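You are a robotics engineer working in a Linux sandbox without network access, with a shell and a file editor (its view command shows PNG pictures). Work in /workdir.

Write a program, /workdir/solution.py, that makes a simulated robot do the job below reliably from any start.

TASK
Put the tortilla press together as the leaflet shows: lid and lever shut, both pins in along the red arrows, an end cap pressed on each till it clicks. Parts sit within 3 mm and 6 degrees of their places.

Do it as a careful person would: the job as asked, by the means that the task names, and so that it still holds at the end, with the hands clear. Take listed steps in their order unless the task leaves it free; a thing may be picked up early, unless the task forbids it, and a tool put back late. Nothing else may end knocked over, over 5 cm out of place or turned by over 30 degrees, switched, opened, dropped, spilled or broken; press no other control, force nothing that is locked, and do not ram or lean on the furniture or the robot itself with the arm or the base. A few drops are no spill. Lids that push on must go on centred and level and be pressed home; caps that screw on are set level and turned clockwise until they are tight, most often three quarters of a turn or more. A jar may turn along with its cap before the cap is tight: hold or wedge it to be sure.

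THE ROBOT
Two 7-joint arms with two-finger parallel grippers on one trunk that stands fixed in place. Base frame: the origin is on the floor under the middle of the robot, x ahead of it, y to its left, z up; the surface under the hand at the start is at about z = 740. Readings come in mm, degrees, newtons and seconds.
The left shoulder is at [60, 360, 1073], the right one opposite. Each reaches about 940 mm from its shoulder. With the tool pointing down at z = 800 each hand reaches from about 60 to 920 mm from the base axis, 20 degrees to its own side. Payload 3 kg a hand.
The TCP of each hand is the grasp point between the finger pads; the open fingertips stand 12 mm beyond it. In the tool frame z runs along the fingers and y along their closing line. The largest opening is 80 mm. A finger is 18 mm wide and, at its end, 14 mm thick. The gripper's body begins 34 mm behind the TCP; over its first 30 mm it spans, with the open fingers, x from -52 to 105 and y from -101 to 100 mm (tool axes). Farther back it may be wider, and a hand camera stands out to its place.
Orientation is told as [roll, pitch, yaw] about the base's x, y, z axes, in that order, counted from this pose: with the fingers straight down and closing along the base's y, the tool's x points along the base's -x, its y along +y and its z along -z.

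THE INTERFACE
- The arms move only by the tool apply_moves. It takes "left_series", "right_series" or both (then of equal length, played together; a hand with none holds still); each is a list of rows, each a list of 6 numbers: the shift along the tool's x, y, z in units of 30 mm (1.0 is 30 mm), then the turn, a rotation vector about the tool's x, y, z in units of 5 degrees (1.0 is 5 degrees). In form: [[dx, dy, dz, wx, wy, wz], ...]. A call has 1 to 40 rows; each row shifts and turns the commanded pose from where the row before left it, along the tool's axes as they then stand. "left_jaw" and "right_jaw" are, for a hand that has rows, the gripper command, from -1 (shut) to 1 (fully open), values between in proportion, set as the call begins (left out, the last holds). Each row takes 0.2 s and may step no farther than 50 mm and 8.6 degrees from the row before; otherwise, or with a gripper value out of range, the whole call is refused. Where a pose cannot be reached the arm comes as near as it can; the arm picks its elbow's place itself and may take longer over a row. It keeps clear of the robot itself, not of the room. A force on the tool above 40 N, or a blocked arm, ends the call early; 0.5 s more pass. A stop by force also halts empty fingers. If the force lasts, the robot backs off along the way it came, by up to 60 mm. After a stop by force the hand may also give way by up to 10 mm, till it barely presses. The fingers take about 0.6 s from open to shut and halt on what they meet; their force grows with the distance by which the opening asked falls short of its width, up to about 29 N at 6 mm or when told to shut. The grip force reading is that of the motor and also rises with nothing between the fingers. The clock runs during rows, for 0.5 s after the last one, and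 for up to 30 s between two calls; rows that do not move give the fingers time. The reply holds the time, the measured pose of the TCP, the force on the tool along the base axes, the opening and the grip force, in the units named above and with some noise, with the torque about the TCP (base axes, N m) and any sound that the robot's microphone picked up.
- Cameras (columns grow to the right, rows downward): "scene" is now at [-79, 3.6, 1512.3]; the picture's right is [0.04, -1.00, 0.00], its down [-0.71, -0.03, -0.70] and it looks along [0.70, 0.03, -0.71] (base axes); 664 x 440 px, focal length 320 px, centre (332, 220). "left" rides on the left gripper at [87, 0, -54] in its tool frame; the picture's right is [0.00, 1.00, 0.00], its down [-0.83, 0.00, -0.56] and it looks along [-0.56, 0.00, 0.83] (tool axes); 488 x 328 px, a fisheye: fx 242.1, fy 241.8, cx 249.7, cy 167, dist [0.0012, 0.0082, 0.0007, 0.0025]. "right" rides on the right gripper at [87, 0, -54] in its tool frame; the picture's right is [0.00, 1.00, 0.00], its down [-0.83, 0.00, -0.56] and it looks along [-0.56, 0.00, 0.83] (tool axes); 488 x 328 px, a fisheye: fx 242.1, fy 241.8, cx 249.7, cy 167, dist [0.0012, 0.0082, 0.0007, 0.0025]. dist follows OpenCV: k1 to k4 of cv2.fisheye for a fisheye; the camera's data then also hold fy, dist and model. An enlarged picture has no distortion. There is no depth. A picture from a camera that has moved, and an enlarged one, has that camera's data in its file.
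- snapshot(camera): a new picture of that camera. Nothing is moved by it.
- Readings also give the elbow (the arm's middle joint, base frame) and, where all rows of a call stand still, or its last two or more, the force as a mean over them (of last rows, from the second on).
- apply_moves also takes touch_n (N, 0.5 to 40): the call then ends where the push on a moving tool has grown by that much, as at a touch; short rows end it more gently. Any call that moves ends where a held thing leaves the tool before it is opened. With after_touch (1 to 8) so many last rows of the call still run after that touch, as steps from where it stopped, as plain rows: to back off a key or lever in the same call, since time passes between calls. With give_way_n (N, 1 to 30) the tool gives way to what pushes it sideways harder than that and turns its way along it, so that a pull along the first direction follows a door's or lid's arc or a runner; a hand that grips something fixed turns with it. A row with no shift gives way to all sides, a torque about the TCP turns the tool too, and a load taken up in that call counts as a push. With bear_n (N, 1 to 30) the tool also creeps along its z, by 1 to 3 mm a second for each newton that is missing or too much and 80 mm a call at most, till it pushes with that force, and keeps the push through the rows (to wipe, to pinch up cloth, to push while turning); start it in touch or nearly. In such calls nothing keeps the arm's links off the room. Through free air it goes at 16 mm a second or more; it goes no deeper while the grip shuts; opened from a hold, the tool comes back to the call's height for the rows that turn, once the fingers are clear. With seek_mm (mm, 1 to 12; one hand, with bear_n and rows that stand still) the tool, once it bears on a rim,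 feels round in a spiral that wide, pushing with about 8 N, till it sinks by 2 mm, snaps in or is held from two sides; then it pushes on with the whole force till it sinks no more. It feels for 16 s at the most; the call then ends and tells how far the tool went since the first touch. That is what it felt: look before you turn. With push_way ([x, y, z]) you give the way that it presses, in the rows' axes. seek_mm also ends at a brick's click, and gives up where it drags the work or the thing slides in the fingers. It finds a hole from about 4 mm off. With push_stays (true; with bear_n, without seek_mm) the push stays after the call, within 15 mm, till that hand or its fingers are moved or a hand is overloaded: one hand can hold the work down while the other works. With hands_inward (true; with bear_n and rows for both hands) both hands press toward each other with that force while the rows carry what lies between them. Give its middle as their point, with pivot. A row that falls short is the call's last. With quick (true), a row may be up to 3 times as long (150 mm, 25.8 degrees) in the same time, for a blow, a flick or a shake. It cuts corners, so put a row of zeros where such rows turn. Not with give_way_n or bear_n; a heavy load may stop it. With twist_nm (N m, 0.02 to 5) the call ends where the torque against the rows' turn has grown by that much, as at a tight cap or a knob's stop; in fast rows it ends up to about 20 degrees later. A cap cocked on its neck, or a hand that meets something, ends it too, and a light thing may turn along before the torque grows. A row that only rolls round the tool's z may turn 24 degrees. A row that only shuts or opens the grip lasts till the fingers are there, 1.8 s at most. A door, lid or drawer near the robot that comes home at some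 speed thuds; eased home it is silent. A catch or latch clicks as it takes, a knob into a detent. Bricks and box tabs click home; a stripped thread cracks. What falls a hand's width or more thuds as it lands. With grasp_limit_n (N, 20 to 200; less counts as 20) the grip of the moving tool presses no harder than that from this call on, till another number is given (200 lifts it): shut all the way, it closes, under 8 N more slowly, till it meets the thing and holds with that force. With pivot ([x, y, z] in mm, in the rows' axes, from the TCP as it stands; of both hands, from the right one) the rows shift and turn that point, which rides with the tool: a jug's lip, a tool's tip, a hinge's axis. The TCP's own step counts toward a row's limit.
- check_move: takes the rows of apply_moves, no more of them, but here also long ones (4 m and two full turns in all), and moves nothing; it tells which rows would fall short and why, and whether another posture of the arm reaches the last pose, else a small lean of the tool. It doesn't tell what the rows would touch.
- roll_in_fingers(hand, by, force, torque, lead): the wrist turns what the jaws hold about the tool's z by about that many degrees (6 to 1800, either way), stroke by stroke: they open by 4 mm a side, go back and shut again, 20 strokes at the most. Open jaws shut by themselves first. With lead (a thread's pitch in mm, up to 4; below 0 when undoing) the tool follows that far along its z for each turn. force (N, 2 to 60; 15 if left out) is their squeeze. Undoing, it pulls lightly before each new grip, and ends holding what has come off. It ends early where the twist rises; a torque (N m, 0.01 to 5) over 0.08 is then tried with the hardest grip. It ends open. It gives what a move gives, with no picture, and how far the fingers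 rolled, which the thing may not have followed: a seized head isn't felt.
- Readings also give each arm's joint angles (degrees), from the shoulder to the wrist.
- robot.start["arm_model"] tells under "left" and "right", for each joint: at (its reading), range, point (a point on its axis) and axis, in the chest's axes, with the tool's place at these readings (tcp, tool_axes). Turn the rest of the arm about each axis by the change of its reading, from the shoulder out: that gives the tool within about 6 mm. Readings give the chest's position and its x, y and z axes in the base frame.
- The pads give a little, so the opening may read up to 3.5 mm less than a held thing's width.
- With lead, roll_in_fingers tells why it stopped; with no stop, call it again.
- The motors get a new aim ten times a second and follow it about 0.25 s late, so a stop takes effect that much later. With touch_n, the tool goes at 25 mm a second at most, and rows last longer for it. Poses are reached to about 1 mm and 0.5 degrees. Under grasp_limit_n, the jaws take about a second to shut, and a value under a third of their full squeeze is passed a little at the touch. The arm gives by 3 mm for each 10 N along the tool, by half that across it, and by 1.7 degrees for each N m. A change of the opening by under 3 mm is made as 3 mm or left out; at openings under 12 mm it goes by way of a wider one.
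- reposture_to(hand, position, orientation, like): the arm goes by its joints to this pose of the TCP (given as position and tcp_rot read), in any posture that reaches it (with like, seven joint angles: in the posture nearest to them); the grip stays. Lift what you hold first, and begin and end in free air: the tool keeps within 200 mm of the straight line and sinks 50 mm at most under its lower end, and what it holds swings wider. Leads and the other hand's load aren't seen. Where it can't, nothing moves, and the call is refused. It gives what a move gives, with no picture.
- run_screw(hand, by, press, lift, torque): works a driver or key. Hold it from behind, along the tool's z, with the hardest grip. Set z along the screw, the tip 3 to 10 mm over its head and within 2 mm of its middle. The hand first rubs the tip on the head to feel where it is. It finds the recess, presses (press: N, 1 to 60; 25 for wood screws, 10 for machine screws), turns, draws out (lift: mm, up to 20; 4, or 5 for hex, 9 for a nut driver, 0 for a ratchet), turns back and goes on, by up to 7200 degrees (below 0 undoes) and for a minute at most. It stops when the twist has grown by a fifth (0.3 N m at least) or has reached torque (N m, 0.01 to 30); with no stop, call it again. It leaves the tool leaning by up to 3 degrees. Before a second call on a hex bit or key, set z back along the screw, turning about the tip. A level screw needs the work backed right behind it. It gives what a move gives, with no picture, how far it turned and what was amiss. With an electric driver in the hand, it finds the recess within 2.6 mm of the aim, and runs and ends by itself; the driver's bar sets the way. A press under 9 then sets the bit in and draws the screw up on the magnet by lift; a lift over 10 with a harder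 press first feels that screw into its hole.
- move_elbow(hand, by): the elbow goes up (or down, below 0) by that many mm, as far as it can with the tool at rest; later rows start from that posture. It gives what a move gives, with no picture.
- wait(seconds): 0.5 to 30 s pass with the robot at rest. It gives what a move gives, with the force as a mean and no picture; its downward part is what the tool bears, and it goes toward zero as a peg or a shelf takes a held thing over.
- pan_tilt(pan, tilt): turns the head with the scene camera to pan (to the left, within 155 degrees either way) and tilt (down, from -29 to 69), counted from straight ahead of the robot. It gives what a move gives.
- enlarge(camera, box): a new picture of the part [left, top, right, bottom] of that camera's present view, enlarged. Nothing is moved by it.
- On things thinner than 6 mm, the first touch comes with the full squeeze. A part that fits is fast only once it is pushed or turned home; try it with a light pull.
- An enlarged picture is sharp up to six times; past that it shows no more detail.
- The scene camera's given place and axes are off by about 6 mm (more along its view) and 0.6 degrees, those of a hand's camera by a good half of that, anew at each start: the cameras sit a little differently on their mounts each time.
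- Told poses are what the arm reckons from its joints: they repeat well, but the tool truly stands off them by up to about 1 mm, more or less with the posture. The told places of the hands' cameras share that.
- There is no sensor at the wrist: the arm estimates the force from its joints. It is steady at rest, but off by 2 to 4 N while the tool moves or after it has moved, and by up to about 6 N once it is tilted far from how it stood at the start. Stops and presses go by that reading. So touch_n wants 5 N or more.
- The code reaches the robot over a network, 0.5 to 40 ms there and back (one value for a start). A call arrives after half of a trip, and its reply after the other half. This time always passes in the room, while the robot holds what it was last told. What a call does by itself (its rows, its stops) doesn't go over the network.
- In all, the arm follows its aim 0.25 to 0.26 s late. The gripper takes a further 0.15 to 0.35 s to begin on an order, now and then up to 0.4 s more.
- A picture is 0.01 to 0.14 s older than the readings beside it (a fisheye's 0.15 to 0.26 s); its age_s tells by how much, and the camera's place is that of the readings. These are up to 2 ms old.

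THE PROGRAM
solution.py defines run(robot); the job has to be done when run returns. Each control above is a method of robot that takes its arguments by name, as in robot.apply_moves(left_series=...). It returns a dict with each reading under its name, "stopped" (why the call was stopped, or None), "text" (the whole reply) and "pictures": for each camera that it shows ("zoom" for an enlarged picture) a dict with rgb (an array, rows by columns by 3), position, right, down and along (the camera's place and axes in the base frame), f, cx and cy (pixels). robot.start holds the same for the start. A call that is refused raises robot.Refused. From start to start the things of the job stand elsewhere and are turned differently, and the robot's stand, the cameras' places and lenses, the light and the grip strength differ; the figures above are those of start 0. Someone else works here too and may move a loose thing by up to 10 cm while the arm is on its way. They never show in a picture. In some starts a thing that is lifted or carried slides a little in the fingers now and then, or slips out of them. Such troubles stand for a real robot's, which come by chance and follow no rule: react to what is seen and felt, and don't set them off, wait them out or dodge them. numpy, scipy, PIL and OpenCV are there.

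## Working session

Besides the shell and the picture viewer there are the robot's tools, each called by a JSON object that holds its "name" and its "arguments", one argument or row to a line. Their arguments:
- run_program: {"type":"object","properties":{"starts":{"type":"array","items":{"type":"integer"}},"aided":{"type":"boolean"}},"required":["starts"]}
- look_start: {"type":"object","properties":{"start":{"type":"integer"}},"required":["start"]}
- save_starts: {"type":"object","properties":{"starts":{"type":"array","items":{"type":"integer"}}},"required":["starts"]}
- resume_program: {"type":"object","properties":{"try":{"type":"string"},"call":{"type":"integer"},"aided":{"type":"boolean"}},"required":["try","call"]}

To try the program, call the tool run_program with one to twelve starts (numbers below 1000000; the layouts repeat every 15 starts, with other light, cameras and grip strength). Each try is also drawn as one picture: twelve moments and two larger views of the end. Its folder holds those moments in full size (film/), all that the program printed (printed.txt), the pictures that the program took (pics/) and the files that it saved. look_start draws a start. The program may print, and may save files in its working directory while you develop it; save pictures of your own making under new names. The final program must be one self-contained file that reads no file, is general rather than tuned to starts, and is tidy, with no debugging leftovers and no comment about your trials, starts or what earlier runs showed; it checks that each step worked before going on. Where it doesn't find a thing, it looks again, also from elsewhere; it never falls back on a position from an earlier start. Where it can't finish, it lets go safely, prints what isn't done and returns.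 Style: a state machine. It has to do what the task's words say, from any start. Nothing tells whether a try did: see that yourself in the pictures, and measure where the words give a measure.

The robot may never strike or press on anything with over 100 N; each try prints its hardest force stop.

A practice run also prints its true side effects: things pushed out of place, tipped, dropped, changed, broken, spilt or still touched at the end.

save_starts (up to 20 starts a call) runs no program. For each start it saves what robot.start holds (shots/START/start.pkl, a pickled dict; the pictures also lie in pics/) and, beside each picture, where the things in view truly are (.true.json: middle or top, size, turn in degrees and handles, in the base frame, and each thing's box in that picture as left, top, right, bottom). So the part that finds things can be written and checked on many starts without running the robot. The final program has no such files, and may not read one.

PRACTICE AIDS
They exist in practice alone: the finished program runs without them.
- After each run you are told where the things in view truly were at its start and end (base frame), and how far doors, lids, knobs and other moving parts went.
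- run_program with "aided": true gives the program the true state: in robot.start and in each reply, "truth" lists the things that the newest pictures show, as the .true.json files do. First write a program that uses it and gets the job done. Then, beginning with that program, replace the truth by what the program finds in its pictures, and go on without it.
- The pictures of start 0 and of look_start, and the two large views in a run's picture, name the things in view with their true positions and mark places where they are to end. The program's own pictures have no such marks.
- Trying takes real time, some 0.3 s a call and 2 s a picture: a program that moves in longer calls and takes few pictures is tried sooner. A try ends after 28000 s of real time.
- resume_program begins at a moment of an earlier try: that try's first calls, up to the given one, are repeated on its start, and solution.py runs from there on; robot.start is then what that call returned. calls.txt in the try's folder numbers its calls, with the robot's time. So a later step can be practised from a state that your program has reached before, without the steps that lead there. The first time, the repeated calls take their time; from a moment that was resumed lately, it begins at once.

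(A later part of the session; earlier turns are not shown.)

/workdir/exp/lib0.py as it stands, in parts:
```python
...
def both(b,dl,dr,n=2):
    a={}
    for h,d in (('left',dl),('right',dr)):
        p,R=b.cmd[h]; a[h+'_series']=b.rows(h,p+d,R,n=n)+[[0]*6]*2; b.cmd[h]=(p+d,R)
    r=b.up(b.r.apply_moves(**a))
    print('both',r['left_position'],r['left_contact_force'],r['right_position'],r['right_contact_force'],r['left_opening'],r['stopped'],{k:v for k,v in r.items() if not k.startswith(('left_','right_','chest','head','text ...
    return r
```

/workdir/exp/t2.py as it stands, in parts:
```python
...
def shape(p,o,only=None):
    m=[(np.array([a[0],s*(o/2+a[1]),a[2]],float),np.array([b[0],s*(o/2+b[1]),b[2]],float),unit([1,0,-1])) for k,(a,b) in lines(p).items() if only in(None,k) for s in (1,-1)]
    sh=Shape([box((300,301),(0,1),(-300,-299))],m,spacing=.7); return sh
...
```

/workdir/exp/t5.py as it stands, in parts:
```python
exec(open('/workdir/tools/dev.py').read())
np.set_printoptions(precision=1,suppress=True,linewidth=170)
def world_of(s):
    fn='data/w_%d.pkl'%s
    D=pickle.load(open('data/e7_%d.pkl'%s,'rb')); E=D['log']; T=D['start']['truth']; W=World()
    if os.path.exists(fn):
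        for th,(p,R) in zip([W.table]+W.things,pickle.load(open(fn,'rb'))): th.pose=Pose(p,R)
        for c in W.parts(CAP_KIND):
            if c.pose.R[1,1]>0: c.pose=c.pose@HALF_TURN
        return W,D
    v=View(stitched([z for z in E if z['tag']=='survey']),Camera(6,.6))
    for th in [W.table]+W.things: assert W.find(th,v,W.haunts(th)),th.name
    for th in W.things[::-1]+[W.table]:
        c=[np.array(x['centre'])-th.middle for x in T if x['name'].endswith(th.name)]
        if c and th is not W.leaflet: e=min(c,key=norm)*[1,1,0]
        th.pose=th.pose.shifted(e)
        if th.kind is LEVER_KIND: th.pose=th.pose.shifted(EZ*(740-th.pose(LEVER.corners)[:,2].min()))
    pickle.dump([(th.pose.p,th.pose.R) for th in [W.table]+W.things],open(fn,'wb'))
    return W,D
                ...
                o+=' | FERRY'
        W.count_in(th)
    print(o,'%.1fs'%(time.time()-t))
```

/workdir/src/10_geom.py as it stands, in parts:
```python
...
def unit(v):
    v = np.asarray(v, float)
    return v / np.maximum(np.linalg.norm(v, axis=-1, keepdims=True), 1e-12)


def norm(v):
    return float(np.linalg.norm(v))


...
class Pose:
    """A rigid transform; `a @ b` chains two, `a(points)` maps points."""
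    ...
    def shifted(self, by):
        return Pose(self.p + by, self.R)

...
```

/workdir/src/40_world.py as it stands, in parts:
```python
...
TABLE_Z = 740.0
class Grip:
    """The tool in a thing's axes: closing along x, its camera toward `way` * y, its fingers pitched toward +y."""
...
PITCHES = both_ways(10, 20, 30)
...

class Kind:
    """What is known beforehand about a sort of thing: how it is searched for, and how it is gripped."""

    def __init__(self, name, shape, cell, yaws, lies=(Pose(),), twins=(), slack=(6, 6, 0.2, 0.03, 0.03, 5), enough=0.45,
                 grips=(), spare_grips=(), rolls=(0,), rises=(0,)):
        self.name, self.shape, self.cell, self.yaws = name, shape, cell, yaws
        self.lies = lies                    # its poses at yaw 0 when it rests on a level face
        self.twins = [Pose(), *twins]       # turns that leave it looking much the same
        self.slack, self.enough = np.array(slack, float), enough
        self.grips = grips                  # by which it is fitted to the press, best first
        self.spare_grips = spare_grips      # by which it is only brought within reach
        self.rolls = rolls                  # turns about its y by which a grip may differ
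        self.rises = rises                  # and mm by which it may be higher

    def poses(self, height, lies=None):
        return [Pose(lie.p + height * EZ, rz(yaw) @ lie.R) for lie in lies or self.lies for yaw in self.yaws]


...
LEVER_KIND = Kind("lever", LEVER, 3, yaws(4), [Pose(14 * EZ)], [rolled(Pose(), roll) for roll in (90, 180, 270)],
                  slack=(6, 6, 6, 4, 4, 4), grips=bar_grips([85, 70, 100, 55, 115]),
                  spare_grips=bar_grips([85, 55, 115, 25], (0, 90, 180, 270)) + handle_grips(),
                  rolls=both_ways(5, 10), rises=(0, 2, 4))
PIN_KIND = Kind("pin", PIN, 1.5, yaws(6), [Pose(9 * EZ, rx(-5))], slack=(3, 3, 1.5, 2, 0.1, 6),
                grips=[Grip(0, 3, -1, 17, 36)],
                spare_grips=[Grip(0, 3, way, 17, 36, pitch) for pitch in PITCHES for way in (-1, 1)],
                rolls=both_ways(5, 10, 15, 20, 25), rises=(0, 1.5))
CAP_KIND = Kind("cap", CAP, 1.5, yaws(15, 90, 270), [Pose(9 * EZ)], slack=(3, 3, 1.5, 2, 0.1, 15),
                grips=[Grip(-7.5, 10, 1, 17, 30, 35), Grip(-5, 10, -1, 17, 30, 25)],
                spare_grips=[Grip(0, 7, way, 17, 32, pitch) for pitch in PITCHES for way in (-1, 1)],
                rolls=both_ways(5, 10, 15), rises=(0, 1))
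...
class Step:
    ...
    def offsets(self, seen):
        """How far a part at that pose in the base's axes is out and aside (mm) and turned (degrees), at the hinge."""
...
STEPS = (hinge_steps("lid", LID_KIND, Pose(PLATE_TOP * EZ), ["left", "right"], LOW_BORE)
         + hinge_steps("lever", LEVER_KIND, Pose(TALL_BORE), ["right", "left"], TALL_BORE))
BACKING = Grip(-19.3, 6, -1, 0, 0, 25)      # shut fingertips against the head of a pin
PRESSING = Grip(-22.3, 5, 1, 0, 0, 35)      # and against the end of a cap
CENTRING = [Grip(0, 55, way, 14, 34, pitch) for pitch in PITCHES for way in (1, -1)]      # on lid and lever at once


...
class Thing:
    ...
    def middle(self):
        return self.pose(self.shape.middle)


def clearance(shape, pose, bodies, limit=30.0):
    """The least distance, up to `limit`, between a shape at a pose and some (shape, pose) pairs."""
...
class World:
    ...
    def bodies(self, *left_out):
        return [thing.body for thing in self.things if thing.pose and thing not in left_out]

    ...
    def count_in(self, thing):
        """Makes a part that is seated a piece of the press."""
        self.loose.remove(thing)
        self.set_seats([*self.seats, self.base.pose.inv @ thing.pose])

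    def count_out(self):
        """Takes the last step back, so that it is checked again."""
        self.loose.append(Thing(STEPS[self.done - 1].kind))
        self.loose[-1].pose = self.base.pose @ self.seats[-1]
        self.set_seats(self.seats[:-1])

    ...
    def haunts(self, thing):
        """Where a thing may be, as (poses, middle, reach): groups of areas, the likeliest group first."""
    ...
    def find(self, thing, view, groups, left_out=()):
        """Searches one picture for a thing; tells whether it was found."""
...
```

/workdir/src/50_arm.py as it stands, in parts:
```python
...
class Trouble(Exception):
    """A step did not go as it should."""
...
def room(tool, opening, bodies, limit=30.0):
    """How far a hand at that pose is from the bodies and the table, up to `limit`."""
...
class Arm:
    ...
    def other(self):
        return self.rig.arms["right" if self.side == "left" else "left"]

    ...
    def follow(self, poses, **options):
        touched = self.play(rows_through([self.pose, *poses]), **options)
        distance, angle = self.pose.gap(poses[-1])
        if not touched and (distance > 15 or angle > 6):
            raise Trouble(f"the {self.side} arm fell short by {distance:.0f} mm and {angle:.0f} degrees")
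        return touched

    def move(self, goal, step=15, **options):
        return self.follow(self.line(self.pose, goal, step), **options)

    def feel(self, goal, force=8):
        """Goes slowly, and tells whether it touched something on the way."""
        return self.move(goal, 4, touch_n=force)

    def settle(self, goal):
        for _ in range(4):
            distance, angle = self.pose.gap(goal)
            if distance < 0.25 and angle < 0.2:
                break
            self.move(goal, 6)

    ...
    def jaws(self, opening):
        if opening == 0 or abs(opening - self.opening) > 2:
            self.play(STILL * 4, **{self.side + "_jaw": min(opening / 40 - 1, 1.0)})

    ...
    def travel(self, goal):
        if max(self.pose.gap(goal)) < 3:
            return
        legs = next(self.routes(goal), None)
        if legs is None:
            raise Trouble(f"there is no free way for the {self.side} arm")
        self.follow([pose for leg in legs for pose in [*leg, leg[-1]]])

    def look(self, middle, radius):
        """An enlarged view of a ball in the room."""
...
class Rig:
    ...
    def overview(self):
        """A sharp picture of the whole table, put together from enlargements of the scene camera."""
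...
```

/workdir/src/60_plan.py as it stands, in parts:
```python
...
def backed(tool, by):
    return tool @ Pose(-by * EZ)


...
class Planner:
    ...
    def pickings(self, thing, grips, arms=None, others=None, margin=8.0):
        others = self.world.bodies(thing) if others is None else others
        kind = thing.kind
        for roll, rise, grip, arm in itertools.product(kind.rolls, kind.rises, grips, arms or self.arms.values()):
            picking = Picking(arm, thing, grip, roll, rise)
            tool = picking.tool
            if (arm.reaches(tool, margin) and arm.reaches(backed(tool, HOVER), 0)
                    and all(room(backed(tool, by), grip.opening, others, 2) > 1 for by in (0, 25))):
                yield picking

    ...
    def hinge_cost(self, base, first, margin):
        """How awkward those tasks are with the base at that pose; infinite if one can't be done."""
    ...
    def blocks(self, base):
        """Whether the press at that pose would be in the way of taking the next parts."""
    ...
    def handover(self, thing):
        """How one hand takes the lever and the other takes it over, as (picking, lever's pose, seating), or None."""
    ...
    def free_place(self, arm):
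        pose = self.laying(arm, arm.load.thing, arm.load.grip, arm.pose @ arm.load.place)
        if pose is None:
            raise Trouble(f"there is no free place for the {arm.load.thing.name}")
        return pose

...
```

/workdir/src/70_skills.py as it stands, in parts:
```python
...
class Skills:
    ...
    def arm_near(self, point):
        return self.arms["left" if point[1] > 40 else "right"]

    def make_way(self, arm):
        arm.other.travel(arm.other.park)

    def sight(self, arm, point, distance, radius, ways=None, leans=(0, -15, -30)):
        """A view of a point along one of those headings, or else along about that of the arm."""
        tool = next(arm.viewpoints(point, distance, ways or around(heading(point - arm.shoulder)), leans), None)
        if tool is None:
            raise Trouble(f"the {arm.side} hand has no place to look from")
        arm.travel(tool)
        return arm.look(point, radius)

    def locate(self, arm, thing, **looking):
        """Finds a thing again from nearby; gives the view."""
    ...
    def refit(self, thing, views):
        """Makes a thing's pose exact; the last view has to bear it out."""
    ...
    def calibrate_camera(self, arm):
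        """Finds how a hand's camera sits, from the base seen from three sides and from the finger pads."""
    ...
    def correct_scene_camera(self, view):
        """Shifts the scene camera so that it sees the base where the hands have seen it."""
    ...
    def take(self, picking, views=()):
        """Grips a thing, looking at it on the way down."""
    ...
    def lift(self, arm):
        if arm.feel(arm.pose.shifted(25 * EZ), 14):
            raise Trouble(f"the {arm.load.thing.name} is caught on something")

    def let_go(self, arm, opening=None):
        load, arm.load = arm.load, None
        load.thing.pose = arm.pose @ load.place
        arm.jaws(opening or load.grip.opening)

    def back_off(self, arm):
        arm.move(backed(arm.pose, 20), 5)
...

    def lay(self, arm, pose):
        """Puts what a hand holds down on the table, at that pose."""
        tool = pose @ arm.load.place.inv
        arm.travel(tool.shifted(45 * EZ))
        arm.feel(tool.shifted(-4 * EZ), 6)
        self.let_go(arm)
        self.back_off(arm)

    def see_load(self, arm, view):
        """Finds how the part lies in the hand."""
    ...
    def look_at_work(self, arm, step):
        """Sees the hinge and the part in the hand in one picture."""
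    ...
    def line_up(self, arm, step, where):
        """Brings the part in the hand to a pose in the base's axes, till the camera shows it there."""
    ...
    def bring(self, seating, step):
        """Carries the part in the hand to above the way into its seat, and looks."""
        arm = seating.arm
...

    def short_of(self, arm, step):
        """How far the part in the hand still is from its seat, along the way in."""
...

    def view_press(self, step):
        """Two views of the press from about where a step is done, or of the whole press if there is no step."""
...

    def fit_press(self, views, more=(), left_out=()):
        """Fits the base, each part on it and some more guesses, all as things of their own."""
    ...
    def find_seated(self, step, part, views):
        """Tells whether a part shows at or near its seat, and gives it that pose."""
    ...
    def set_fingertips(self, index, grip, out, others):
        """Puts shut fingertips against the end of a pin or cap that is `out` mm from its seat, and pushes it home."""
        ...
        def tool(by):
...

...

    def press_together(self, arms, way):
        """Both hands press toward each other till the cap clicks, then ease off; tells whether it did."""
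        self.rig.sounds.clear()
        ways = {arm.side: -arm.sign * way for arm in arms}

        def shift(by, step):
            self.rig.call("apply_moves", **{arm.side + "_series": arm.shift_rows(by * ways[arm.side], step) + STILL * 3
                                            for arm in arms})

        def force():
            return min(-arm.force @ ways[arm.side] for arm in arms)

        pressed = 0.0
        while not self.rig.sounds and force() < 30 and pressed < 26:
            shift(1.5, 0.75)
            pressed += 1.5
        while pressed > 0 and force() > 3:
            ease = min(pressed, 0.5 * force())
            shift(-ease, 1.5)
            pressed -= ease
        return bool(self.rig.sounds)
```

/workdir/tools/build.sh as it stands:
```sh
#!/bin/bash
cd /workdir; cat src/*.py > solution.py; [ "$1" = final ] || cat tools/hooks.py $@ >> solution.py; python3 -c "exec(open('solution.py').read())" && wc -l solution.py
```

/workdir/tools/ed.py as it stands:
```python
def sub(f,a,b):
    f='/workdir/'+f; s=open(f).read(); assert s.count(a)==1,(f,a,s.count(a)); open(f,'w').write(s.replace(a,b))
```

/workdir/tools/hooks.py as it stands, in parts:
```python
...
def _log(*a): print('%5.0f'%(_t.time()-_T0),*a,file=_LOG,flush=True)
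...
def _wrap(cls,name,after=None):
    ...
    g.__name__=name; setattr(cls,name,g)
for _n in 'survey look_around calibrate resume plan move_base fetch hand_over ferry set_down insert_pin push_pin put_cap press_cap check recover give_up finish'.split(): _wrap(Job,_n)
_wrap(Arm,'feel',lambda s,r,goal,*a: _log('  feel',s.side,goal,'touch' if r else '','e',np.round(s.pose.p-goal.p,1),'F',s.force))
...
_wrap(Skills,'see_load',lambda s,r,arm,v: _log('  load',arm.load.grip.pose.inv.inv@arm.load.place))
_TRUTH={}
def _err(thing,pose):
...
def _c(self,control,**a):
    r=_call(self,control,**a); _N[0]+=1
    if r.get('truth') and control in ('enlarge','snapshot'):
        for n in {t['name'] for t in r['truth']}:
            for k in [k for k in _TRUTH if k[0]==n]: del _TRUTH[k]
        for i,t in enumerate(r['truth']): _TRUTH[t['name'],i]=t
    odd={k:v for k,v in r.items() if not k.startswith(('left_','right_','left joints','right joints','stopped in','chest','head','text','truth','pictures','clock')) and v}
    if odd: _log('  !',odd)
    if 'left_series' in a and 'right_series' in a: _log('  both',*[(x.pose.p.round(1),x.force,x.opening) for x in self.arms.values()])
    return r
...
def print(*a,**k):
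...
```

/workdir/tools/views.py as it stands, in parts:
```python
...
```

```bash
cd /workdir && cat > src/80_job.py <<'E'


# ---------------------------------------------------------------- the state machine

MOST_SETBACKS = 4


class Job(Skills):
    """Each state is a method that returns the next state, or None at the end."""

    def __init__(self, robot):
        super().__init__(robot)
        self.calibrated = self.corrected = False
        self.checked = False        # whether the present hinge has been looked at since anything happened to it
        self.searched = False       # whether the hands have searched the table since the last survey
        self.placed_for = None      # the step for which the base was last slid into place
        self.part = self.seating = self.view = None
        self.presses, self.clicked = 0, False
        self.setbacks = 0

    @property
    def step(self):
        return STEPS[self.world.done]

    def run(self):
        state = self.survey
        while state and self.setbacks <= MOST_SETBACKS:
            try:
                state = state()
            except Trouble as trouble:
                state = self.setback(trouble, self.recover)
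        self.finish()
        left = [step.name for step in STEPS[self.world.done:]]
        print("Not done: " + ", ".join(left) + "." if left else "The press is put together.")

    def setback(self, reason, state):
        print(f"Setback: {reason}.")
        self.setbacks += 1
        return state

    def holder(self, thing):
        return next((arm for arm in self.arms.values() if arm.load and arm.load.thing is thing), None)

    def missing(self):
        return [thing for thing in (self.world.base, *self.world.loose) if thing.pose is None and not self.holder(thing)]

    def unaccounted(self):
        """A part for the present step that is near its seat or has not been found, if there is one."""
        seat = self.world.base.pose @ self.step.seat
        near = [part for part in self.world.parts(self.step.kind) if norm(part.middle - seat(part.shape.middle)) < 60]
        return next(iter(near + [part for part in self.missing() if part.kind is self.step.kind]), None)

    def survey(self):
        """Finds all things with the scene camera."""
        world = self.world
        for arm in self.arms.values():
            arm.travel(arm.park)
        view = self.rig.overview()
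        if self.calibrated and not self.corrected:
            self.correct_scene_camera(view)
            self.corrected = True
        if not world.find(world.table, view, world.haunts(world.table)) and world.table.pose is None:
            raise Trouble("the table was not found")
        things = [thing for thing in world.things if not self.holder(thing)]
        for thing in things:
            thing.pose = None
        for thing in things:
            world.find(thing, view, world.haunts(thing))
        self.checked = self.searched = False
        return self.calibrate if world.base.pose else self.look_around

    def look_around(self):
        """Searches the table with the hands' cameras for what the scene camera did not find."""
        world = self.world
        for y, x in itertools.product((90, 270, 450, -90, -270, -450), (90, 270)):
            point = np.array([world.table.pose.p[0] + x, world.table.pose.p[1] + y, TABLE_Z])
            arm = self.arm_near(point)
            if self.missing():
                self.make_way(arm)
                view = self.sight(arm, point, 330, 200)
                for thing in self.missing():
                    world.find(thing, view, [[(lies, point, 100) for lies, _, _ in areas[:2]]
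                                             for areas in world.haunts(thing)])
        self.searched = True
        if world.base.pose is None:
            raise Trouble("the base was not found")
        return self.calibrate

    def calibrate(self):
        if self.calibrated:
            return self.resume
        for arm in self.arms.values():
            self.calibrate_camera(arm)
        self.calibrated = True
        return self.survey

    def resume(self):
        """Goes on after a survey, with the part in the hand if there is one."""
        world = self.world
        arm = next((arm for arm in self.arms.values() if arm.load), None)
        self.locate(arm.other if arm else self.arm_near(world.base.middle), world.base)
        if arm is None:
            return self.plan
        seatings = self.planner.seatings(world.done, world.base.pose, world.bodies(world.base), [arm.load.grip])
        self.seating = next((seating for seating in seatings if seating.arm is arm), None)
        arm.load.tries += 1
        if self.seating and arm.load.tries < 2 and self.planner.hinge_cost(world.base.pose, world.done, 2) < math.inf:
            self.make_way(arm)
            return self.fitting()
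        self.lay(arm, self.planner.free_place(arm))
        return self.survey

    def plan(self):
        """Chooses what comes next."""
        world, planner = self.world, self.planner
        if not world.loose:
            return self.centre
        if not self.checked and (world.done % 3 or self.unaccounted()):
            return self.check
        if self.missing() and not self.searched:
            return self.look_around
        cost = planner.hinge_cost(world.base.pose, world.done, 2)
        awkward = cost > 25 or planner.blocks(world.base.pose)
        if cost == math.inf or (awkward and world.done % 3 == 0 and self.placed_for != world.done):
            return self.move_base
        parts = world.parts(self.step.kind)
        if not parts:
            raise Trouble(f"no {self.step.kind.name} was found")
        self.part = next((part for part in parts if planner.fetching(part)), parts[0])
        return self.fetch

    def move_base(self):
        """Slides the base, with its weight partly taken off, to where both hands can work on the present hinge."""
        world, base = self.world, self.world.base
        sliding = self.planner.sliding()
        again, self.placed_for = self.placed_for == world.done, world.done
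        if sliding is None:
            raise Trouble("there is no place for the base where the hands can work")
        picking, track = sliding
        arm = picking.arm
        self.take(picking)
        tools = [arm.pose] + [pose @ arm.load.place.inv for pose in track]
        arm.follow([tool.shifted(5 * EZ) for tool in tools])
        arm.feel(tools[-1], 12)
        self.let_go(arm)
        self.back_off(arm)
        self.locate(arm, base)
        self.checked = False
        return self.setback("the base had to be moved again", self.plan) if again else self.plan

    def fetch(self):
        """Takes the part so that it can be fitted, or else leads to a state that makes this possible."""
        world, part, step = self.world, self.part, self.step
        fetching = self.planner.fetching(part)
        arm = fetching[0].arm if fetching else self.arm_near(part.middle)
        if not step.small:
            self.locate(arm, world.base)
        self.view = (self.locate_cap if step.kind is CAP_KIND else self.locate)(arm, part)
        fetching = self.planner.fetching(part)
        if fetching is None:
            return self.hand_over if step.kind is LEVER_KIND and self.planner.handover(part) else self.ferry
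        picking, self.seating = fetching
        self.take(picking, [self.view] * (picking.arm is arm))
        self.lift(picking.arm)
        return self.fitting()

    def fitting(self):
        return {PIN_KIND: self.insert_pin, CAP_KIND: self.put_cap}.get(self.step.kind, self.set_down)

    def hand_over(self):
        """Turns a lever that lies on its side upright, by passing it from one hand to the other."""
        picking, pose, self.seating = self.planner.handover(self.part)
        giver, taker, grip = picking.arm, self.seating.arm, self.seating.grip
        self.take(picking, [self.view])
        self.lift(giver)
        giver.travel(pose @ giver.load.place.inv)
        giver.settle(pose @ giver.load.place.inv)
        self.see_load(giver, giver.look(giver.pose.p, 120))
        self.part.pose = giver.pose @ giver.load.place
        taker.jaws(44)
        taker.travel(backed(self.part.pose @ grip.pose, 110))
        for back in (45, 0):
            self.refit(self.part, [taker.look(self.part.middle, 120)])
            if taker.feel(backed(self.part.pose @ grip.pose, back)):
                raise Trouble("the hands could not pass the lever")
        taker.settle(self.part.pose @ grip.pose)
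        self.grip(taker, self.part, taker.pose.inv @ self.part.pose, grip)
        giver.load = None
        giver.jaws(44)
        giver.move(backed(giver.pose, 110), 10)
        self.make_way(taker)
        return self.set_down

    def ferry(self):
        """Lays a part that is out of reach, or lies awkwardly, where it can be fetched."""
        ferrying = self.planner.ferrying(self.part)
        if ferrying is None:
            raise Trouble(f"the {self.part.name} is out of reach")
        picking, pose = ferrying
        self.take(picking)
        self.lift(picking.arm)
        self.lay(picking.arm, pose)
        return self.setback(f"the {self.part.name} had to be laid down elsewhere first", self.plan)

    def set_down(self):
        """Lowers the lid or the lever, with its knuckle between the ears."""
        step, seating, arm = self.step, self.seating, self.seating.arm
        self.bring(seating, step)
        for aside in (0, 0, 1.2, -1.2):
            seat = seating.seat.shifted(aside * EX)
            self.line_up(arm, step, seat.shifted(step.out))
            arm.feel(self.world.base.pose @ seat.shifted(-2 * EZ) @ arm.load.place.inv)
            if self.short_of(arm, step) < 2:
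                self.let_go(arm)
                self.back_off(arm)
                return self.check
            arm.move(self.world.base.pose @ seat.shifted(step.out) @ arm.load.place.inv, 5)
        raise Trouble(f"the {step.name} does not go between the ears")

    def insert_pin(self):
        """Slides the pin in along the red arrow, as far as the fingers can hold it."""
        step, seating, arm = self.step, self.seating, self.seating.arm
        way = unit(step.out)
        self.bring(seating, step)
        for _ in range(3):
            self.line_up(arm, step, seating.seat.shifted(step.out))
            for short in (42, seating.short):
                arm.feel(self.world.base.pose @ seating.seat.shifted(short * way) @ arm.load.place.inv, 7)
                self.look_at_work(arm, step)
                if self.short_of(arm, step) > short + 4:
                    break
            else:
                self.let_go(arm, 28)
                self.back_off(arm)
                return self.push_pin
            arm.shift(self.world.base.pose.R @ way * (norm(step.out) - self.short_of(arm, step)), 4)
        raise Trouble("the pin does not go in")

    def push_pin(self):
        """Pushes the pin home with the fingertips."""
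        world, step = self.world, self.step
        out = step.offsets(world.base.pose.inv @ self.part.pose)[0]
        arm = self.set_fingertips(world.done, BACKING, out, world.bodies(world.base, self.part))
        self.part.pose = world.base.pose @ step.seat
        self.withdraw(arm, step)
        return self.check

    def put_cap(self):
        """Slides the cap onto the pin and presses it till it clicks, while the other hand backs the pin's head."""
        world, step, seating, arm = self.world, self.step, self.seating, self.seating.arm
        self.bring(seating, step)
        self.set_fingertips(world.done - 1, BACKING, 4, world.bodies(world.base))
        self.line_up(arm, step, seating.seat.shifted(step.out))
        arm.feel(world.base.pose @ seating.seat @ arm.load.place.inv, 10)
        if self.short_of(arm, step) > 6:
            arm.shift(world.base.pose.R @ unit(step.out) * 14, 4)
            raise Trouble("the cap does not go onto the pin")
        self.presses, self.clicked = 1, self.press_together()
        self.let_go(arm, 26)
        self.withdraw(arm.other, STEPS[world.done - 1])
        self.withdraw(arm, step)
        return self.check

    def press_cap(self):
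        """Presses a cap that is on its pin, but has not clicked, with the fingertips."""
        world, step = self.world, self.step
        others = world.bodies(world.base, self.part)
        backer = self.set_fingertips(world.done - 1, BACKING, 12, others)
        presser = self.set_fingertips(world.done, PRESSING, 12, others)
        self.presses, self.clicked = self.presses + 1, self.press_together() or self.clicked
        self.withdraw(backer, STEPS[world.done - 1])
        self.withdraw(presser, step)
        return self.check

    def check(self):
        """Looks which parts of the present hinge are in their seats, and leads on accordingly."""
        world = self.world
        views = self.view_press(self.step)
        self.checked = True
        while world.done % 3:
            world.count_out()
        while self.checked and self.unaccounted():
            step, self.part = self.step, self.unaccounted()
            if not self.find_seated(step, self.part, views):
                return self.setback(f"the {step.name} is not in its seat", self.plan)
            out, aside, angle = step.offsets(world.base.pose.inv @ self.part.pose)
            fault = f"the {step.name} is {out:.1f} mm out, {aside:.1f} mm aside and {angle:.1f} degrees off"
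            if step.kind is PIN_KIND and aside < 2.2 and out > 1.5:
                return self.setback(fault, self.push_pin)
            if step.kind is CAP_KIND and aside < 3 and (out > 2 or not (self.clicked or self.presses > 2)):
                return self.setback(fault if self.clicked else "the cap has not clicked", self.press_cap)
            if out > 2 or aside > 2.2 or angle > 4.5:
                return self.setback(fault, self.plan)
            world.count_in(self.part)
            if step.kind is CAP_KIND:
                self.presses, self.clicked, self.checked = 0, False, False
        return self.plan

    def centre(self):
        """Centres lid and lever, which have play on their pins, by shutting the fingers on both."""
        world, aim = self.world, 0.0
        for attempt in range(4):
            self.fit_press(self.view_press(None))
            askew = [(seat @ step.seat.inv)(55 * EZ)[0] for step, seat in zip(STEPS, world.seats) if not step.small]
            aim -= np.mean(askew) if attempt else 0
            picking = next(self.planner.pickings(world.base, centring_grips(aim)), None)
            if max(np.abs(askew)) < 1.4 or attempt == 3 or picking is None:
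                break
            self.take(picking)
            self.let_go(picking.arm)
            self.back_off(picking.arm)
        print("The lid lies {:.1f} mm and the lever {:.1f} mm off the middle.".format(*np.abs(askew)))
        return None

    def recover(self):
        """Gets the hands clear without dropping anything, then starts over from a survey."""
        for arm in self.arms.values():
            self.get_clear(arm)
        return self.survey

    def finish(self):
        """Lays down what the hands still hold, and takes them away."""
        def empty(arm):
            if arm.load:
                self.lay(arm, self.planner.free_place(arm))

        for action, arm in itertools.product((self.get_clear, empty, lambda arm: arm.travel(arm.park)), self.arms.values()):
            try:
                action(arm)
            except Trouble as trouble:
                print(f"Setback: {trouble}.")


def run(robot):
    Job(robot).run()
E
python3 - <<'E'
import sys; sys.path.insert(0,'/workdir/tools')
from ed import sub
sub('src/40_world.py','''CENTRING = [Grip(0, 55, way, 14, 34, pitch) for pitch in PITCHES for way in (1, -1)]      # on lid and lever at once
''','')
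sub('src/40_world.py','''class Kind:''','''def centring_grips(aside):
    """On the lever and the lid's spine at once."""
    return [Grip(0, 55, way, 14, 34, pitch, Pose(aside * EX)) for pitch in PITCHES for way in (1, -1)]


class Kind:''')
sub('src/60_plan.py','''                    and all(room(backed(tool, by), grip.opening, others, 2) > 1 for by in (0, 25))):''','''                    and all(room(backed(tool, by), grip.opening, others, 2) > 1 for by in (0, 25))
                    and clearance(PALM, tool, [thing.body], 5) > PALM_ROOM):''')
sub('src/70_skills.py','''    def press_together(self, arms, way):
        """Both hands press toward each other till the cap clicks, then ease off; tells whether it did."""
        self.rig.sounds.clear()
        ways = {arm.side: -arm.sign * way for arm in arms}
''','''    def withdraw(self, arm, step):
        arm.shift(self.world.base.pose.R @ unit(step.out) * 5, 3)
        self.back_off(arm)

    def press_together(self):
        """Both hands press toward each other till the cap clicks, then ease off; tells whether it did."""
        self.rig.sounds.clear()
        arms = self.arms.values()
        ways = {arm.side: arm.sign * self.world.base.pose.R[:, 0] for arm in arms}
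''')
sub('src/70_skills.py','''    def lay(self, arm, pose):''','''    def get_clear(self, arm):
        """Raises a hand from wherever it has stopped; it keeps a part that comes up with it."""
        if arm.load and arm.load.thing is self.world.base:
            self.let_go(arm)
        if arm.pose.p[2] < TABLE_Z + 110:
            if not arm.load and arm.opening > 3:
                arm.jaws(max(arm.opening + 10, 26))
            if arm.feel(arm.pose.shifted(50 * EZ), 12) and arm.load:
                self.let_go(arm)
                arm.feel(backed(arm.pose, 50), 12)

    def lay(self, arm, pose):''')
sub('tools/hooks.py','check recover give_up finish','check centre recover finish')
sub('tools/hooks.py','_TRUTH={}','''_wrap(Skills,'find_seated',lambda s,r,step,part,v: _log('  seated',step.name,r,part.pose and (s.world.base.pose.inv@part.pose),part.pose and np.round(step.offsets(s.world.base.pose.inv@part.pose),1)))
_wrap(Skills,'fit_press',lambda s,r,*a: _log('  press',s.world.base.pose,_err(s.world.base,s.world.base.pose),*s.world.seats))
_TRUTH={}''')
sub('tools/hooks.py',"odd={k:v for k,v in r.items()","odd={k:str(v)[:70] for k,v in r.items()")
E
sed -i 's/        W.count_in(th)/        th.pose=W.base.pose@st.seat; W.count_in(th)/; s/th.pose=Pose(p,R)$/th.pose=Pose(p,R)/' exp/t5.py && sed -i 's/for th,(p,R) in zip(\[W.table\]+W.things,/for th,(p,R) in zip([W.table,W.leaflet,W.base]+W.things[2:],/' exp/t5.py && (python3 exp/t5.py 0 1 2 3 4 5 6 7 > /tmp/a.txt & python3 exp/t5.py 8 9 10 11 12 13 14 > /tmp/b.txt; wait; cat /tmp/a.txt /tmp/b.txt); tools/build.sh
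```

```text
0 edge 528 -> [666.  60.] -100 grip y-100 n16l 3.8s c0 | lid l r0/0 s0 y12 w-1 p0 | pin r r0/0 s8 | cap l r0/0 s0 c0 | lever r r0/0 s0 y85 w-1 p0 | pin r r-15/0 s8 | cap l r0/0 s0 4.1s
1 edge 557 -> [666.  42.] -110 grip y-100 n54l 2.6s c1 | lid l r0/0 s0 y12 w1 p0 | pin r r0/0 s8 | cap l r0/0 s0 c0 | lever r r0/0 s0 y70 w1 p10 | pin r r0/0 s8 | cap l r0/0 s0 2.8s
2 edge 534 -> [666. 114.] -100 grip y-100 n36l 5.1s c5 | lid l r0/0 s0 y12 w1 p0 | pin r r0/-4 s28 | cap l r0/0 s0 c0 | lever r r0/0 s0 y115 w1 p30 | pin r r0/0 s8 | cap l r0/0 s0 6.6s
3 edge 533 -> [630. 114.] -120 grip y-100 n20l 4.8s c0 | lid l r0/0 s0 y12 w1 p0 | pin r r0/0 s8 | cap l r0/0 s0 c0 | HANDOVER (7.0, 130.0, 0.0 | -90.0, 0.0, 90.0) (460.0, -0.0, 925.1 | 0.0, -45.0, -90.0) (0.0, 70.0, 7.0 | 180.0, 0.0, -90.0) | pin r r0/0 s8 | cap l r0/0 s0 5.6s
4 edge 538 -> [666.  78.] -110 grip y-100 n12l 2.4s c1 | lid l r0/0 s0 y12 w1 p0 | pin r r0/0 s8 | cap l r0/0 s0 c0 | lever r r0/0 s0 y100 w-1 p0 | pin r r0/0 s8 | cap l r0/0 s0 3.1s
5 edge 530 -> [666.  60.] -100 grip y-100 n60l 2.4s c3 | lid l r0/0 s0 y12 w1 p0 | pin r r0/0 s8 | cap l r0/0 s0 c0 | lever r r0/0 s0 y85 w-1 p0 | pin r r0/0 s8 | cap l r0/0 s0 4.0s
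6 edge 633 -> [720.  60.] -100 grip y-100 n22l 0.4s c46 | lid l r0/0 s0 y12 w1 p10 | pin r r0/-14 s28 | cap l r0/4 s0 -> [738.  60.] -110 grip y-100 n4l 1.5s c0 | lever r r0/0 s0 y85 w-1 p0 | pin r r0/0 s8 | cap l r0/0 s0 2.3s
7 edge 531 -> [648.  96.] -100 grip y-100 n58l 5.7s c2 | lid l r0/0 s0 y12 w1 p0 | pin r r0/0 s8 | cap l r0/0 s0 c0 | lever r r0/0 s0 y85 w-1 p0 | pin r r0/0 s8 | cap l r0/0 s0 5.9s
8 edge 534 -> [648.  96.] -100 grip y-100 n8l 4.4s c0 | lid l r0/0 s0 y12 w1 p0 | pin r r0/0 s8 | cap l r0/0 s0 c0 | lever r r0/0 s0 y85 w1 p0 | pin r r0/0 s8 | cap l r0/0 s0 5.1s
9 edge 532 -> [666.  96.] -110 grip y-100 n18l 3.9s c4 | lid l r0/0 s0 y12 w1 p0 | pin r r0/0 s8 | cap l r0/0 s0 c0 | lever r r-10/0 s0 y70 w-1 p0 | pin r r0/0 s8 | cap l r0/0 s0 5.0s
10 edge 563 -> [684.  60.] -100 grip y-100 n61l 4.7s c7 | lid l r0/0 s0 y12 w1 p0 | pin r r0/-4 s28 | cap l r0/0 s0 c0 | lever r r0/0 s0 y85 w-1 p0 | pin r r0/0 s8 | cap l r0/0 s0 6.1s
11 edge 530 -> [648.  78.] -100 grip y-100 n10l 3.3s c1 | lid l r0/0 s0 y12 w1 p0 | pin r r0/0 s8 | cap l r0/0 s0 c0 | lever r r0/0 s0 y85 w-1 p0 | pin r r0/0 s8 | cap l r0/0 s0 3.7s
12 edge 562 -> [666.  60.] -110 grip y-100 n40l 2.9s c0 | lid l r0/0 s0 y12 w1 p0 | pin r r0/0 s8 | cap l r0/0 s0 c0 | FERRY | pin r r0/0 s8 | cap l r0/0 s0 3.3s
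13 edge 533 -> [630. 132.] -120 grip y-100 n52l 5.3s c0 | lid l r0/0 s0 y12 w-1 p0 | pin r r0/0 s8 | cap l r0/0 s0 c0 | lever r r0/0 s0 y85 w-1 p0 | pin r r0/0 s8 | cap l r0/0 s0 5.9s
14 edge 528 -> [666. 150.] -90 grip y-100 n18l 2.6s c42 | lid l r0/0 s0 y12 w1 p0 | pin r r0/-20 s28 | cap l r0/0 s0 c0 | lever r r0/0 s0 y115 w-1 p10 | pin r r-10/0 s8 | cap l r0/0 s0 4.3s
2030 solution.py
```

{"name": "run_program", "arguments": {
  "starts": [1,3,6,12],
  "aided": true
}}

```text
start 1: the program ran to its end; ended at 834 s after 535 calls; force stops 0; side effects: none; picture: runs/020_start1/film.png
truly, at the start (base frame, mm): press base middle [695.0, 24.0, 776.0], turned 93.0 degrees; press lid middle [830.0, 322.0, 753.0], turned 38.0 degrees; press lever middle [839.0, -282.0, 762.0], turned 115.0 degrees; hinge pin middle [740.0, -150.0, 770.0], turned -3.0 degrees; hinge pin middle [809.0, -154.0, 770.0], turned -3.0 degrees; end cap middle [649.0, 369.0, 769.0], turned 159.0 degrees; end cap middle [627.0, 313.0, 769.0], turned 159.0 degrees; lever rest middle [743.0, -269.0, 751.0], turned -98.0 degrees; cap rest middle [639.0, 341.0, 751.0], turned -111.0 degrees; pin rest middle [774.0, -155.0, 755.0], turned -93.0 degrees
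truly, at the end (base frame, mm): press base middle [665.0, 44.0, 776.0], turned -109.0 degrees; press lid middle [681.0, 39.0, 781.0], turned -109.0 degrees; press lever middle [667.0, 43.0, 808.0], turned -109.0 degrees; hinge pin middle [759.0, 12.0, 782.0], turned -19.0 degrees; hinge pin middle [572.0, 76.0, 800.0], turned -19.0 degrees; end cap middle [582.0, 107.0, 800.0], turned 161.0 degrees; end cap middle [770.0, 43.0, 782.0], turned -19.0 degrees; cap rest middle [637.0, 341.0, 751.0], turned -111.0 degrees
Setback: the lever is -1.4 mm out, 3.5 mm aside and 0.8 degrees off.
Setback: the pin of the lever is 2.0 mm out, 0.2 mm aside and 0.2 degrees off.
The lid lies 1.1 mm and the lever 0.1 mm off the middle.
The press is put together.

start 3: the program ran to its end; ended at 964 s after 615 calls; force stops 0; side effects: none; picture: runs/020_start3/film.png
truly, at the start (base frame, mm): press base middle [784.0, 143.0, 776.0], turned -97.0 degrees; press lid middle [809.0, 424.0, 753.0], turned 158.0 degrees; press lever middle [801.0, -329.0, 755.0], turned -37.0 degrees; hinge pin middle [720.0, -69.0, 770.0], turned 2.0 degrees; hinge pin middle [790.0, -66.0, 770.0], turned 2.0 degrees; end cap middle [570.0, 331.0, 769.0], turned 173.0 degrees; end cap middle [562.0, 272.0, 769.0], turned 173.0 degrees; cap rest middle [567.0, 301.0, 751.0], turned -97.0 degrees; pin rest middle [754.0, -70.0, 755.0], turned -88.0 degrees; lever rest middle [830.0, -312.0, 751.0], turned -113.0 degrees
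truly, at the end (base frame, mm): press base middle [628.0, 132.0, 776.0], turned -109.0 degrees; press lid middle [643.0, 128.0, 781.0], turned -109.0 degrees; press lever middle [630.0, 132.0, 808.0], turned -109.0 degrees; hinge pin middle [722.0, 101.0, 782.0], turned -19.0 degrees; hinge pin middle [535.0, 165.0, 800.0], turned -19.0 degrees; end cap middle [546.0, 196.0, 800.0], turned -18.0 degrees; end cap middle [733.0, 132.0, 782.0], turned 160.0 degrees; cap rest middle [566.0, 302.0, 751.0], turned -97.0 degrees
Setback: the right hand missed the lever.
Setback: there is no free way for the right arm.
Setback: the lever is -2.2 mm out, 0.4 mm aside and 7.0 degrees off.
Setback: the pin of the lever is 3.0 mm out, 0.3 mm aside and 0.4 degrees off.
The lid lies 0.1 mm and the lever 0.5 mm off the middle.
The press is put together.

start 6: the program ran to its end; ended at 653 s after 413 calls; force stops 0; side effects: none; picture: runs/020_start6/film.png
truly, at the start (base frame, mm): press base middle [808.0, 80.0, 776.0], turned -44.0 degrees; press lid middle [881.0, 397.0, 753.0], turned 71.0 degrees; press lever middle [795.0, -360.0, 756.0], turned -55.0 degrees; hinge pin middle [740.0, -129.0, 770.0], turned 6.0 degrees; hinge pin middle [810.0, -122.0, 770.0], turned 6.0 degrees; end cap middle [685.0, 375.0, 769.0], turned 163.0 degrees; end cap middle [668.0, 317.0, 769.0], turned 163.0 degrees; cap rest middle [677.0, 346.0, 751.0], turned -107.0 degrees; pin rest middle [775.0, -128.0, 755.0], turned -84.0 degrees; lever rest middle [827.0, -270.0, 751.0], turned -105.0 degrees
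truly, at the end (base frame, mm): press base middle [719.0, 99.0, 776.0], turned -109.0 degrees; press lid middle [734.0, 94.0, 781.0], turned -109.0 degrees; press lever middle [765.0, -206.0, 752.0], turned -95.0 degrees; hinge pin middle [813.0, 67.0, 782.0], turned 161.0 degrees; hinge pin middle [809.0, -119.0, 770.0], turned 7.0 degrees; end cap middle [685.0, 375.0, 769.0], turned 163.0 degrees; end cap middle [824.0, 98.0, 782.0], turned 161.0 degrees; cap rest middle [677.0, 346.0, 751.0], turned -107.0 degrees
Setback: the lid had to be laid down elsewhere first.
Setback: the lever slipped out of the right hand.
Setback: the lever is not where it was seen.
Setback: the lever is not where it was seen.
Setback: the lever is not where it was seen.
Not done: lever, pin of the lever, cap of the lever.

start 12: the program ran to its end; ended at 1097 s after 763 calls; force stops 0; side effects: none; picture: runs/020_start12/film.png
truly, at the start (base frame, mm): press base middle [699.0, 27.0, 776.0], turned 136.0 degrees; press lid middle [826.0, 324.0, 753.0], turned 122.0 degrees; press lever middle [919.0, -179.0, 756.0], turned 20.0 degrees; hinge pin middle [711.0, -190.0, 770.0], turned 1.0 degrees; hinge pin middle [781.0, -188.0, 770.0], turned 1.0 degrees; end cap middle [631.0, 292.0, 769.0], turned 176.0 degrees; end cap middle [627.0, 232.0, 769.0], turned 176.0 degrees; cap rest middle [629.0, 262.0, 751.0], turned -94.0 degrees; pin rest middle [746.0, -192.0, 755.0], turned -89.0 degrees; lever rest middle [800.0, -311.0, 751.0], turned -92.0 degrees
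truly, at the end (base frame, mm): press base middle [665.0, 66.0, 776.0], turned -114.0 degrees; press lid middle [680.0, 60.0, 781.0], turned -115.0 degrees; press lever middle [667.0, 65.0, 808.0], turned -114.0 degrees; hinge pin middle [756.0, 25.0, 782.0], turned -24.0 degrees; hinge pin middle [620.0, -79.0, 747.0], turned 26.0 degrees; end cap middle [631.0, 292.0, 769.0], turned 176.0 degrees; end cap middle [769.0, 55.0, 782.0], turned 156.0 degrees; cap rest middle [629.0, 262.0, 751.0], turned -94.0 degrees; blue salsa cup middle [369.0, 820.0, 763.0], turned 90.0 degrees
Setback: the lever had to be laid down elsewhere first.
Setback: the lever does not go between the ears.
Setback: the lever could not be lined up.
Setback: the pin does not go in.
Setback: the pin does not go in.
Not done: pin of the lever, cap of the lever.
```

```bash
cd /workdir; cat > tools/lg.sh <<'E'
#!/bin/bash
# lg.sh RUN START pattern before after
grep -v "  jaws\|'stopped'" runs/$(printf %03d $1)_start$2/log.txt | grep -B${4:-25} -A${5:-3} -- "$3" | cut -c1-${W:-165} | sed 's/^ *[0-9]* //; s/  */ /g'
E
chmod +x tools/lg.sh; tools/lg.sh 20 1 'Setback: the lever' 24 0; echo; tools/lg.sh 20 1 'Setback: the pin' 28 0
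```

```text
 at lever (932.0, -239.2, 753.9 | -0.2, 0.7, 114.8) truth-est [-1.6 -0.5 1.5]
 feel right (863.4, -270.5, 790.1 | -179.3, 10.2, -155.0) e [ 0. -0.1 -0.1] F [1.02 0.77 0.48]
 fit v[48, 49, 50] LEVER 0.81 1472mm d(0.6,0.5)
 fit v[50] LEVER 0.87 418mm d(0.4,0.2)
 at lever (931.8, -239.0, 754.2 | 0.1, 0.8, 114.9) truth-est [-1.5 -0.6 0.6]
 feel right (865.1, -269.7, 781.0 | -179.2, 9.9, -154.9) e [0.2 0.2 0.3] F [ 0.28 -0.22 -0.06]
 feel right (868.3, -268.4, 761.3 | -179.2, 9.9, -154.9) e [-0.5 -0.4 0.2] F [ 0.29 -1.07 -2.12]
 feel right (868.5, -268.0, 785.8 | -179.2, 9.5, -155.0) e [-0.2 0.1 -0.1] F [-1.09 -0.1 -3.92]
SET_DOWN done 3 call 290
 travel right (637.9, 52.4, 875.7 | -179.6, 9.8, -19.0) e [ 0. 0.5 -0. ]
 fit v[51] LEVER 0.64 314mm d(1.9,0.6)
 load (0.3, -1.0, 1.3 | -0.5, 0.1, 0.2)
 fit v[51] PRESS 0.88 658mm d(0.2,0.3)
 feel right (639.6, 52.4, 834.7 | -180.0, 9.3, -18.8) e [0.3 0.3 0.2] F [-1.54 1.34 -1.56]
 fit v[52] LEVER 0.69 316mm d(0.3,0.4)
 load (0.2, -1.0, 1.1 | -0.4, -0.2, 0.1)
 fit v[52] PRESS 0.85 635mm d(0.0,0.1)
 feel right (639.8, 52.5, 804.9 | -179.7, 9.4, -18.5) e [1. 0.5 1.9] F [-0.86 -1.04 3.2 ]
CHECK done 3 call 309
 travel right (569.7, 50.1, 936.9 | -180.0, 0.0, -163.5) e [ 0.6 -0.5 0.1]
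 travel right (585.3, 96.4, 936.9 | 180.0, 0.0, 126.5) e [-0.6 0.2 0. ]
 fit v[53, 54] BASE 0.73 1766mm d(0.7,0.1) LID 0.78 1351mm d(0.8,0.7) PIN 0.67 78mm d(1.4,0.1) CAP 0.75 91mm d(1.3,1.7) LEVER 0.64 881mm d(4.2,0.8)
 press (668.4, 42.8, 739.9 | 0.2, 0.1, -108.7) truth-est [-2.3 0.9 0.1] (-0.6, -0.4, 28.6 | -0.3, 0.2, -0.2) (30.2, 98.1, 42.5 | 0.0, 0.0, 89.4) (-33.5, 97.
 seated lever True (-0.4, -97.0, 59.6 | 0.1, 0.8, 0.3) [-1.4 3.5 0.8]
>> Setback: the lever is -1.4 mm out, 3.5 mm aside and 0.8 degrees off.

 fit v[67] PIN 0.70 186mm d(0.4,0.2)
 load (-0.2, -0.6, 0.2 | -0.3, 0.0, 0.3)
 fit v[67] PRESS 0.61 524mm d(1.3,1.6)
 fit v[68] PIN 0.71 186mm d(0.2,0.1)
 load (-0.1, -0.4, 0.1 | -0.4, 0.0, 0.3)
 fit v[68] PRESS 0.61 513mm d(0.4,0.6)
 feel right (549.5, 11.7, 803.6 | -179.8, 0.5, -111.5) e [-0.1 0. 0.4] F [-1.17 -2.88 -2.96]
 fit v[69] PIN 0.79 144mm d(0.1,0.3)
 load (-0.2, -0.4, 0.1 | -0.2, 0.0, 0.1)
 fit v[69] PRESS 0.68 497mm d(1.4,2.3)
 feel right (560.7, 39.5, 804.4 | -179.8, 0.3, -109.0) e [ 0.1 -0.3 -0.3] F [-0.48 -1.89 -1.73]
 fit v[70] PIN 0.89 93mm d(0.6,0.5)
 load (-0.1, 0.1, -0.2 | -0.5, 0.0, -0.2)
 fit v[70] PRESS 0.73 483mm d(0.1,0.1)
PUSH_PIN done 4 call 417
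 travel right (544.3, -6.7, 857.2 | -179.8, 25.2, -108.9) e [ 0.3 0.9 -0.8]
 fit v[71] PRESS 0.61 712mm d(2.8,0.7)
 feel right (551.2, 14.1, 807.9 | -179.8, 25.2, -109.6) e [-0.1 0. 0.7] F [ 1.13 -0.48 -2.1 ]
 feel right (555.9, 27.3, 808.0 | -179.8, 25.2, -109.6) e [ 0.6 -0.9 -0.1] F [-0.89 -2.05 -2.78]
CHECK done 4 call 430
 travel right (562.6, 65.0, 905.7 | -180.0, 0.0, -164.7) e [ 0.1 -0.8 1.1]
 travel right (565.5, 81.8, 905.7 | 180.0, 0.0, 145.3) e [ 0.1 0.1 -0.4]
 fit v[72, 73] BASE 0.74 1654mm d(3.5,0.9) LID 0.72 1028mm d(3.7,3.2) PIN 0.57 100mm d(4.3,1.8) CAP 0.79 166mm d(5.2,1.2) LEVER 0.66 779mm d(3.7,2.4)
 press (668.3, 42.7, 739.6 | 0.2, 0.2, -108.8) truth-est [-2.2 1. 0.4] (-0.7, -0.6, 28.9 | -0.2, 0.0, -4.3) (30.8, 96.8, 43.5 | 2.3, 0.0, 87.4) (-33.3, 97.
 seated lever True (-0.8, -99.9, 59.9 | -0.7, 2.1, 0.1) [-1.1 0.9 2.2]
 fit v[72, 73] BASE 0.74 1676mm d(0.2,0.0) LID 0.73 1021mm d(0.1,1.2) PIN 0.63 105mm d(0.5,3.3) CAP 0.80 165mm d(0.6,0.8) LEVER 0.66 780mm d(0.2,0.6) PIN 0.7
 press (668.4, 42.7, 739.4 | 0.2, 0.1, -108.8) truth-est [-2.3 1. 0.6] (-0.6, -0.6, 29.0 | -0.2, 0.1, -5.5) (30.8, 96.6, 43.1 | -0.2, 0.0, 89.4) (-33.4, 97
 seated pin of the lever True (32.0, -100.6, 61.2 | 0.2, 0.0, 89.9) [2. 0.2 0.2]
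>> Setback: the pin of the lever is 2.0 mm out, 0.2 mm aside and 0.2 degrees off.
```

```bash
cd /workdir && python3 tools/views.py 20_1 3 0.85 52 53 54 68 71 72
```

```text
(no output)
```

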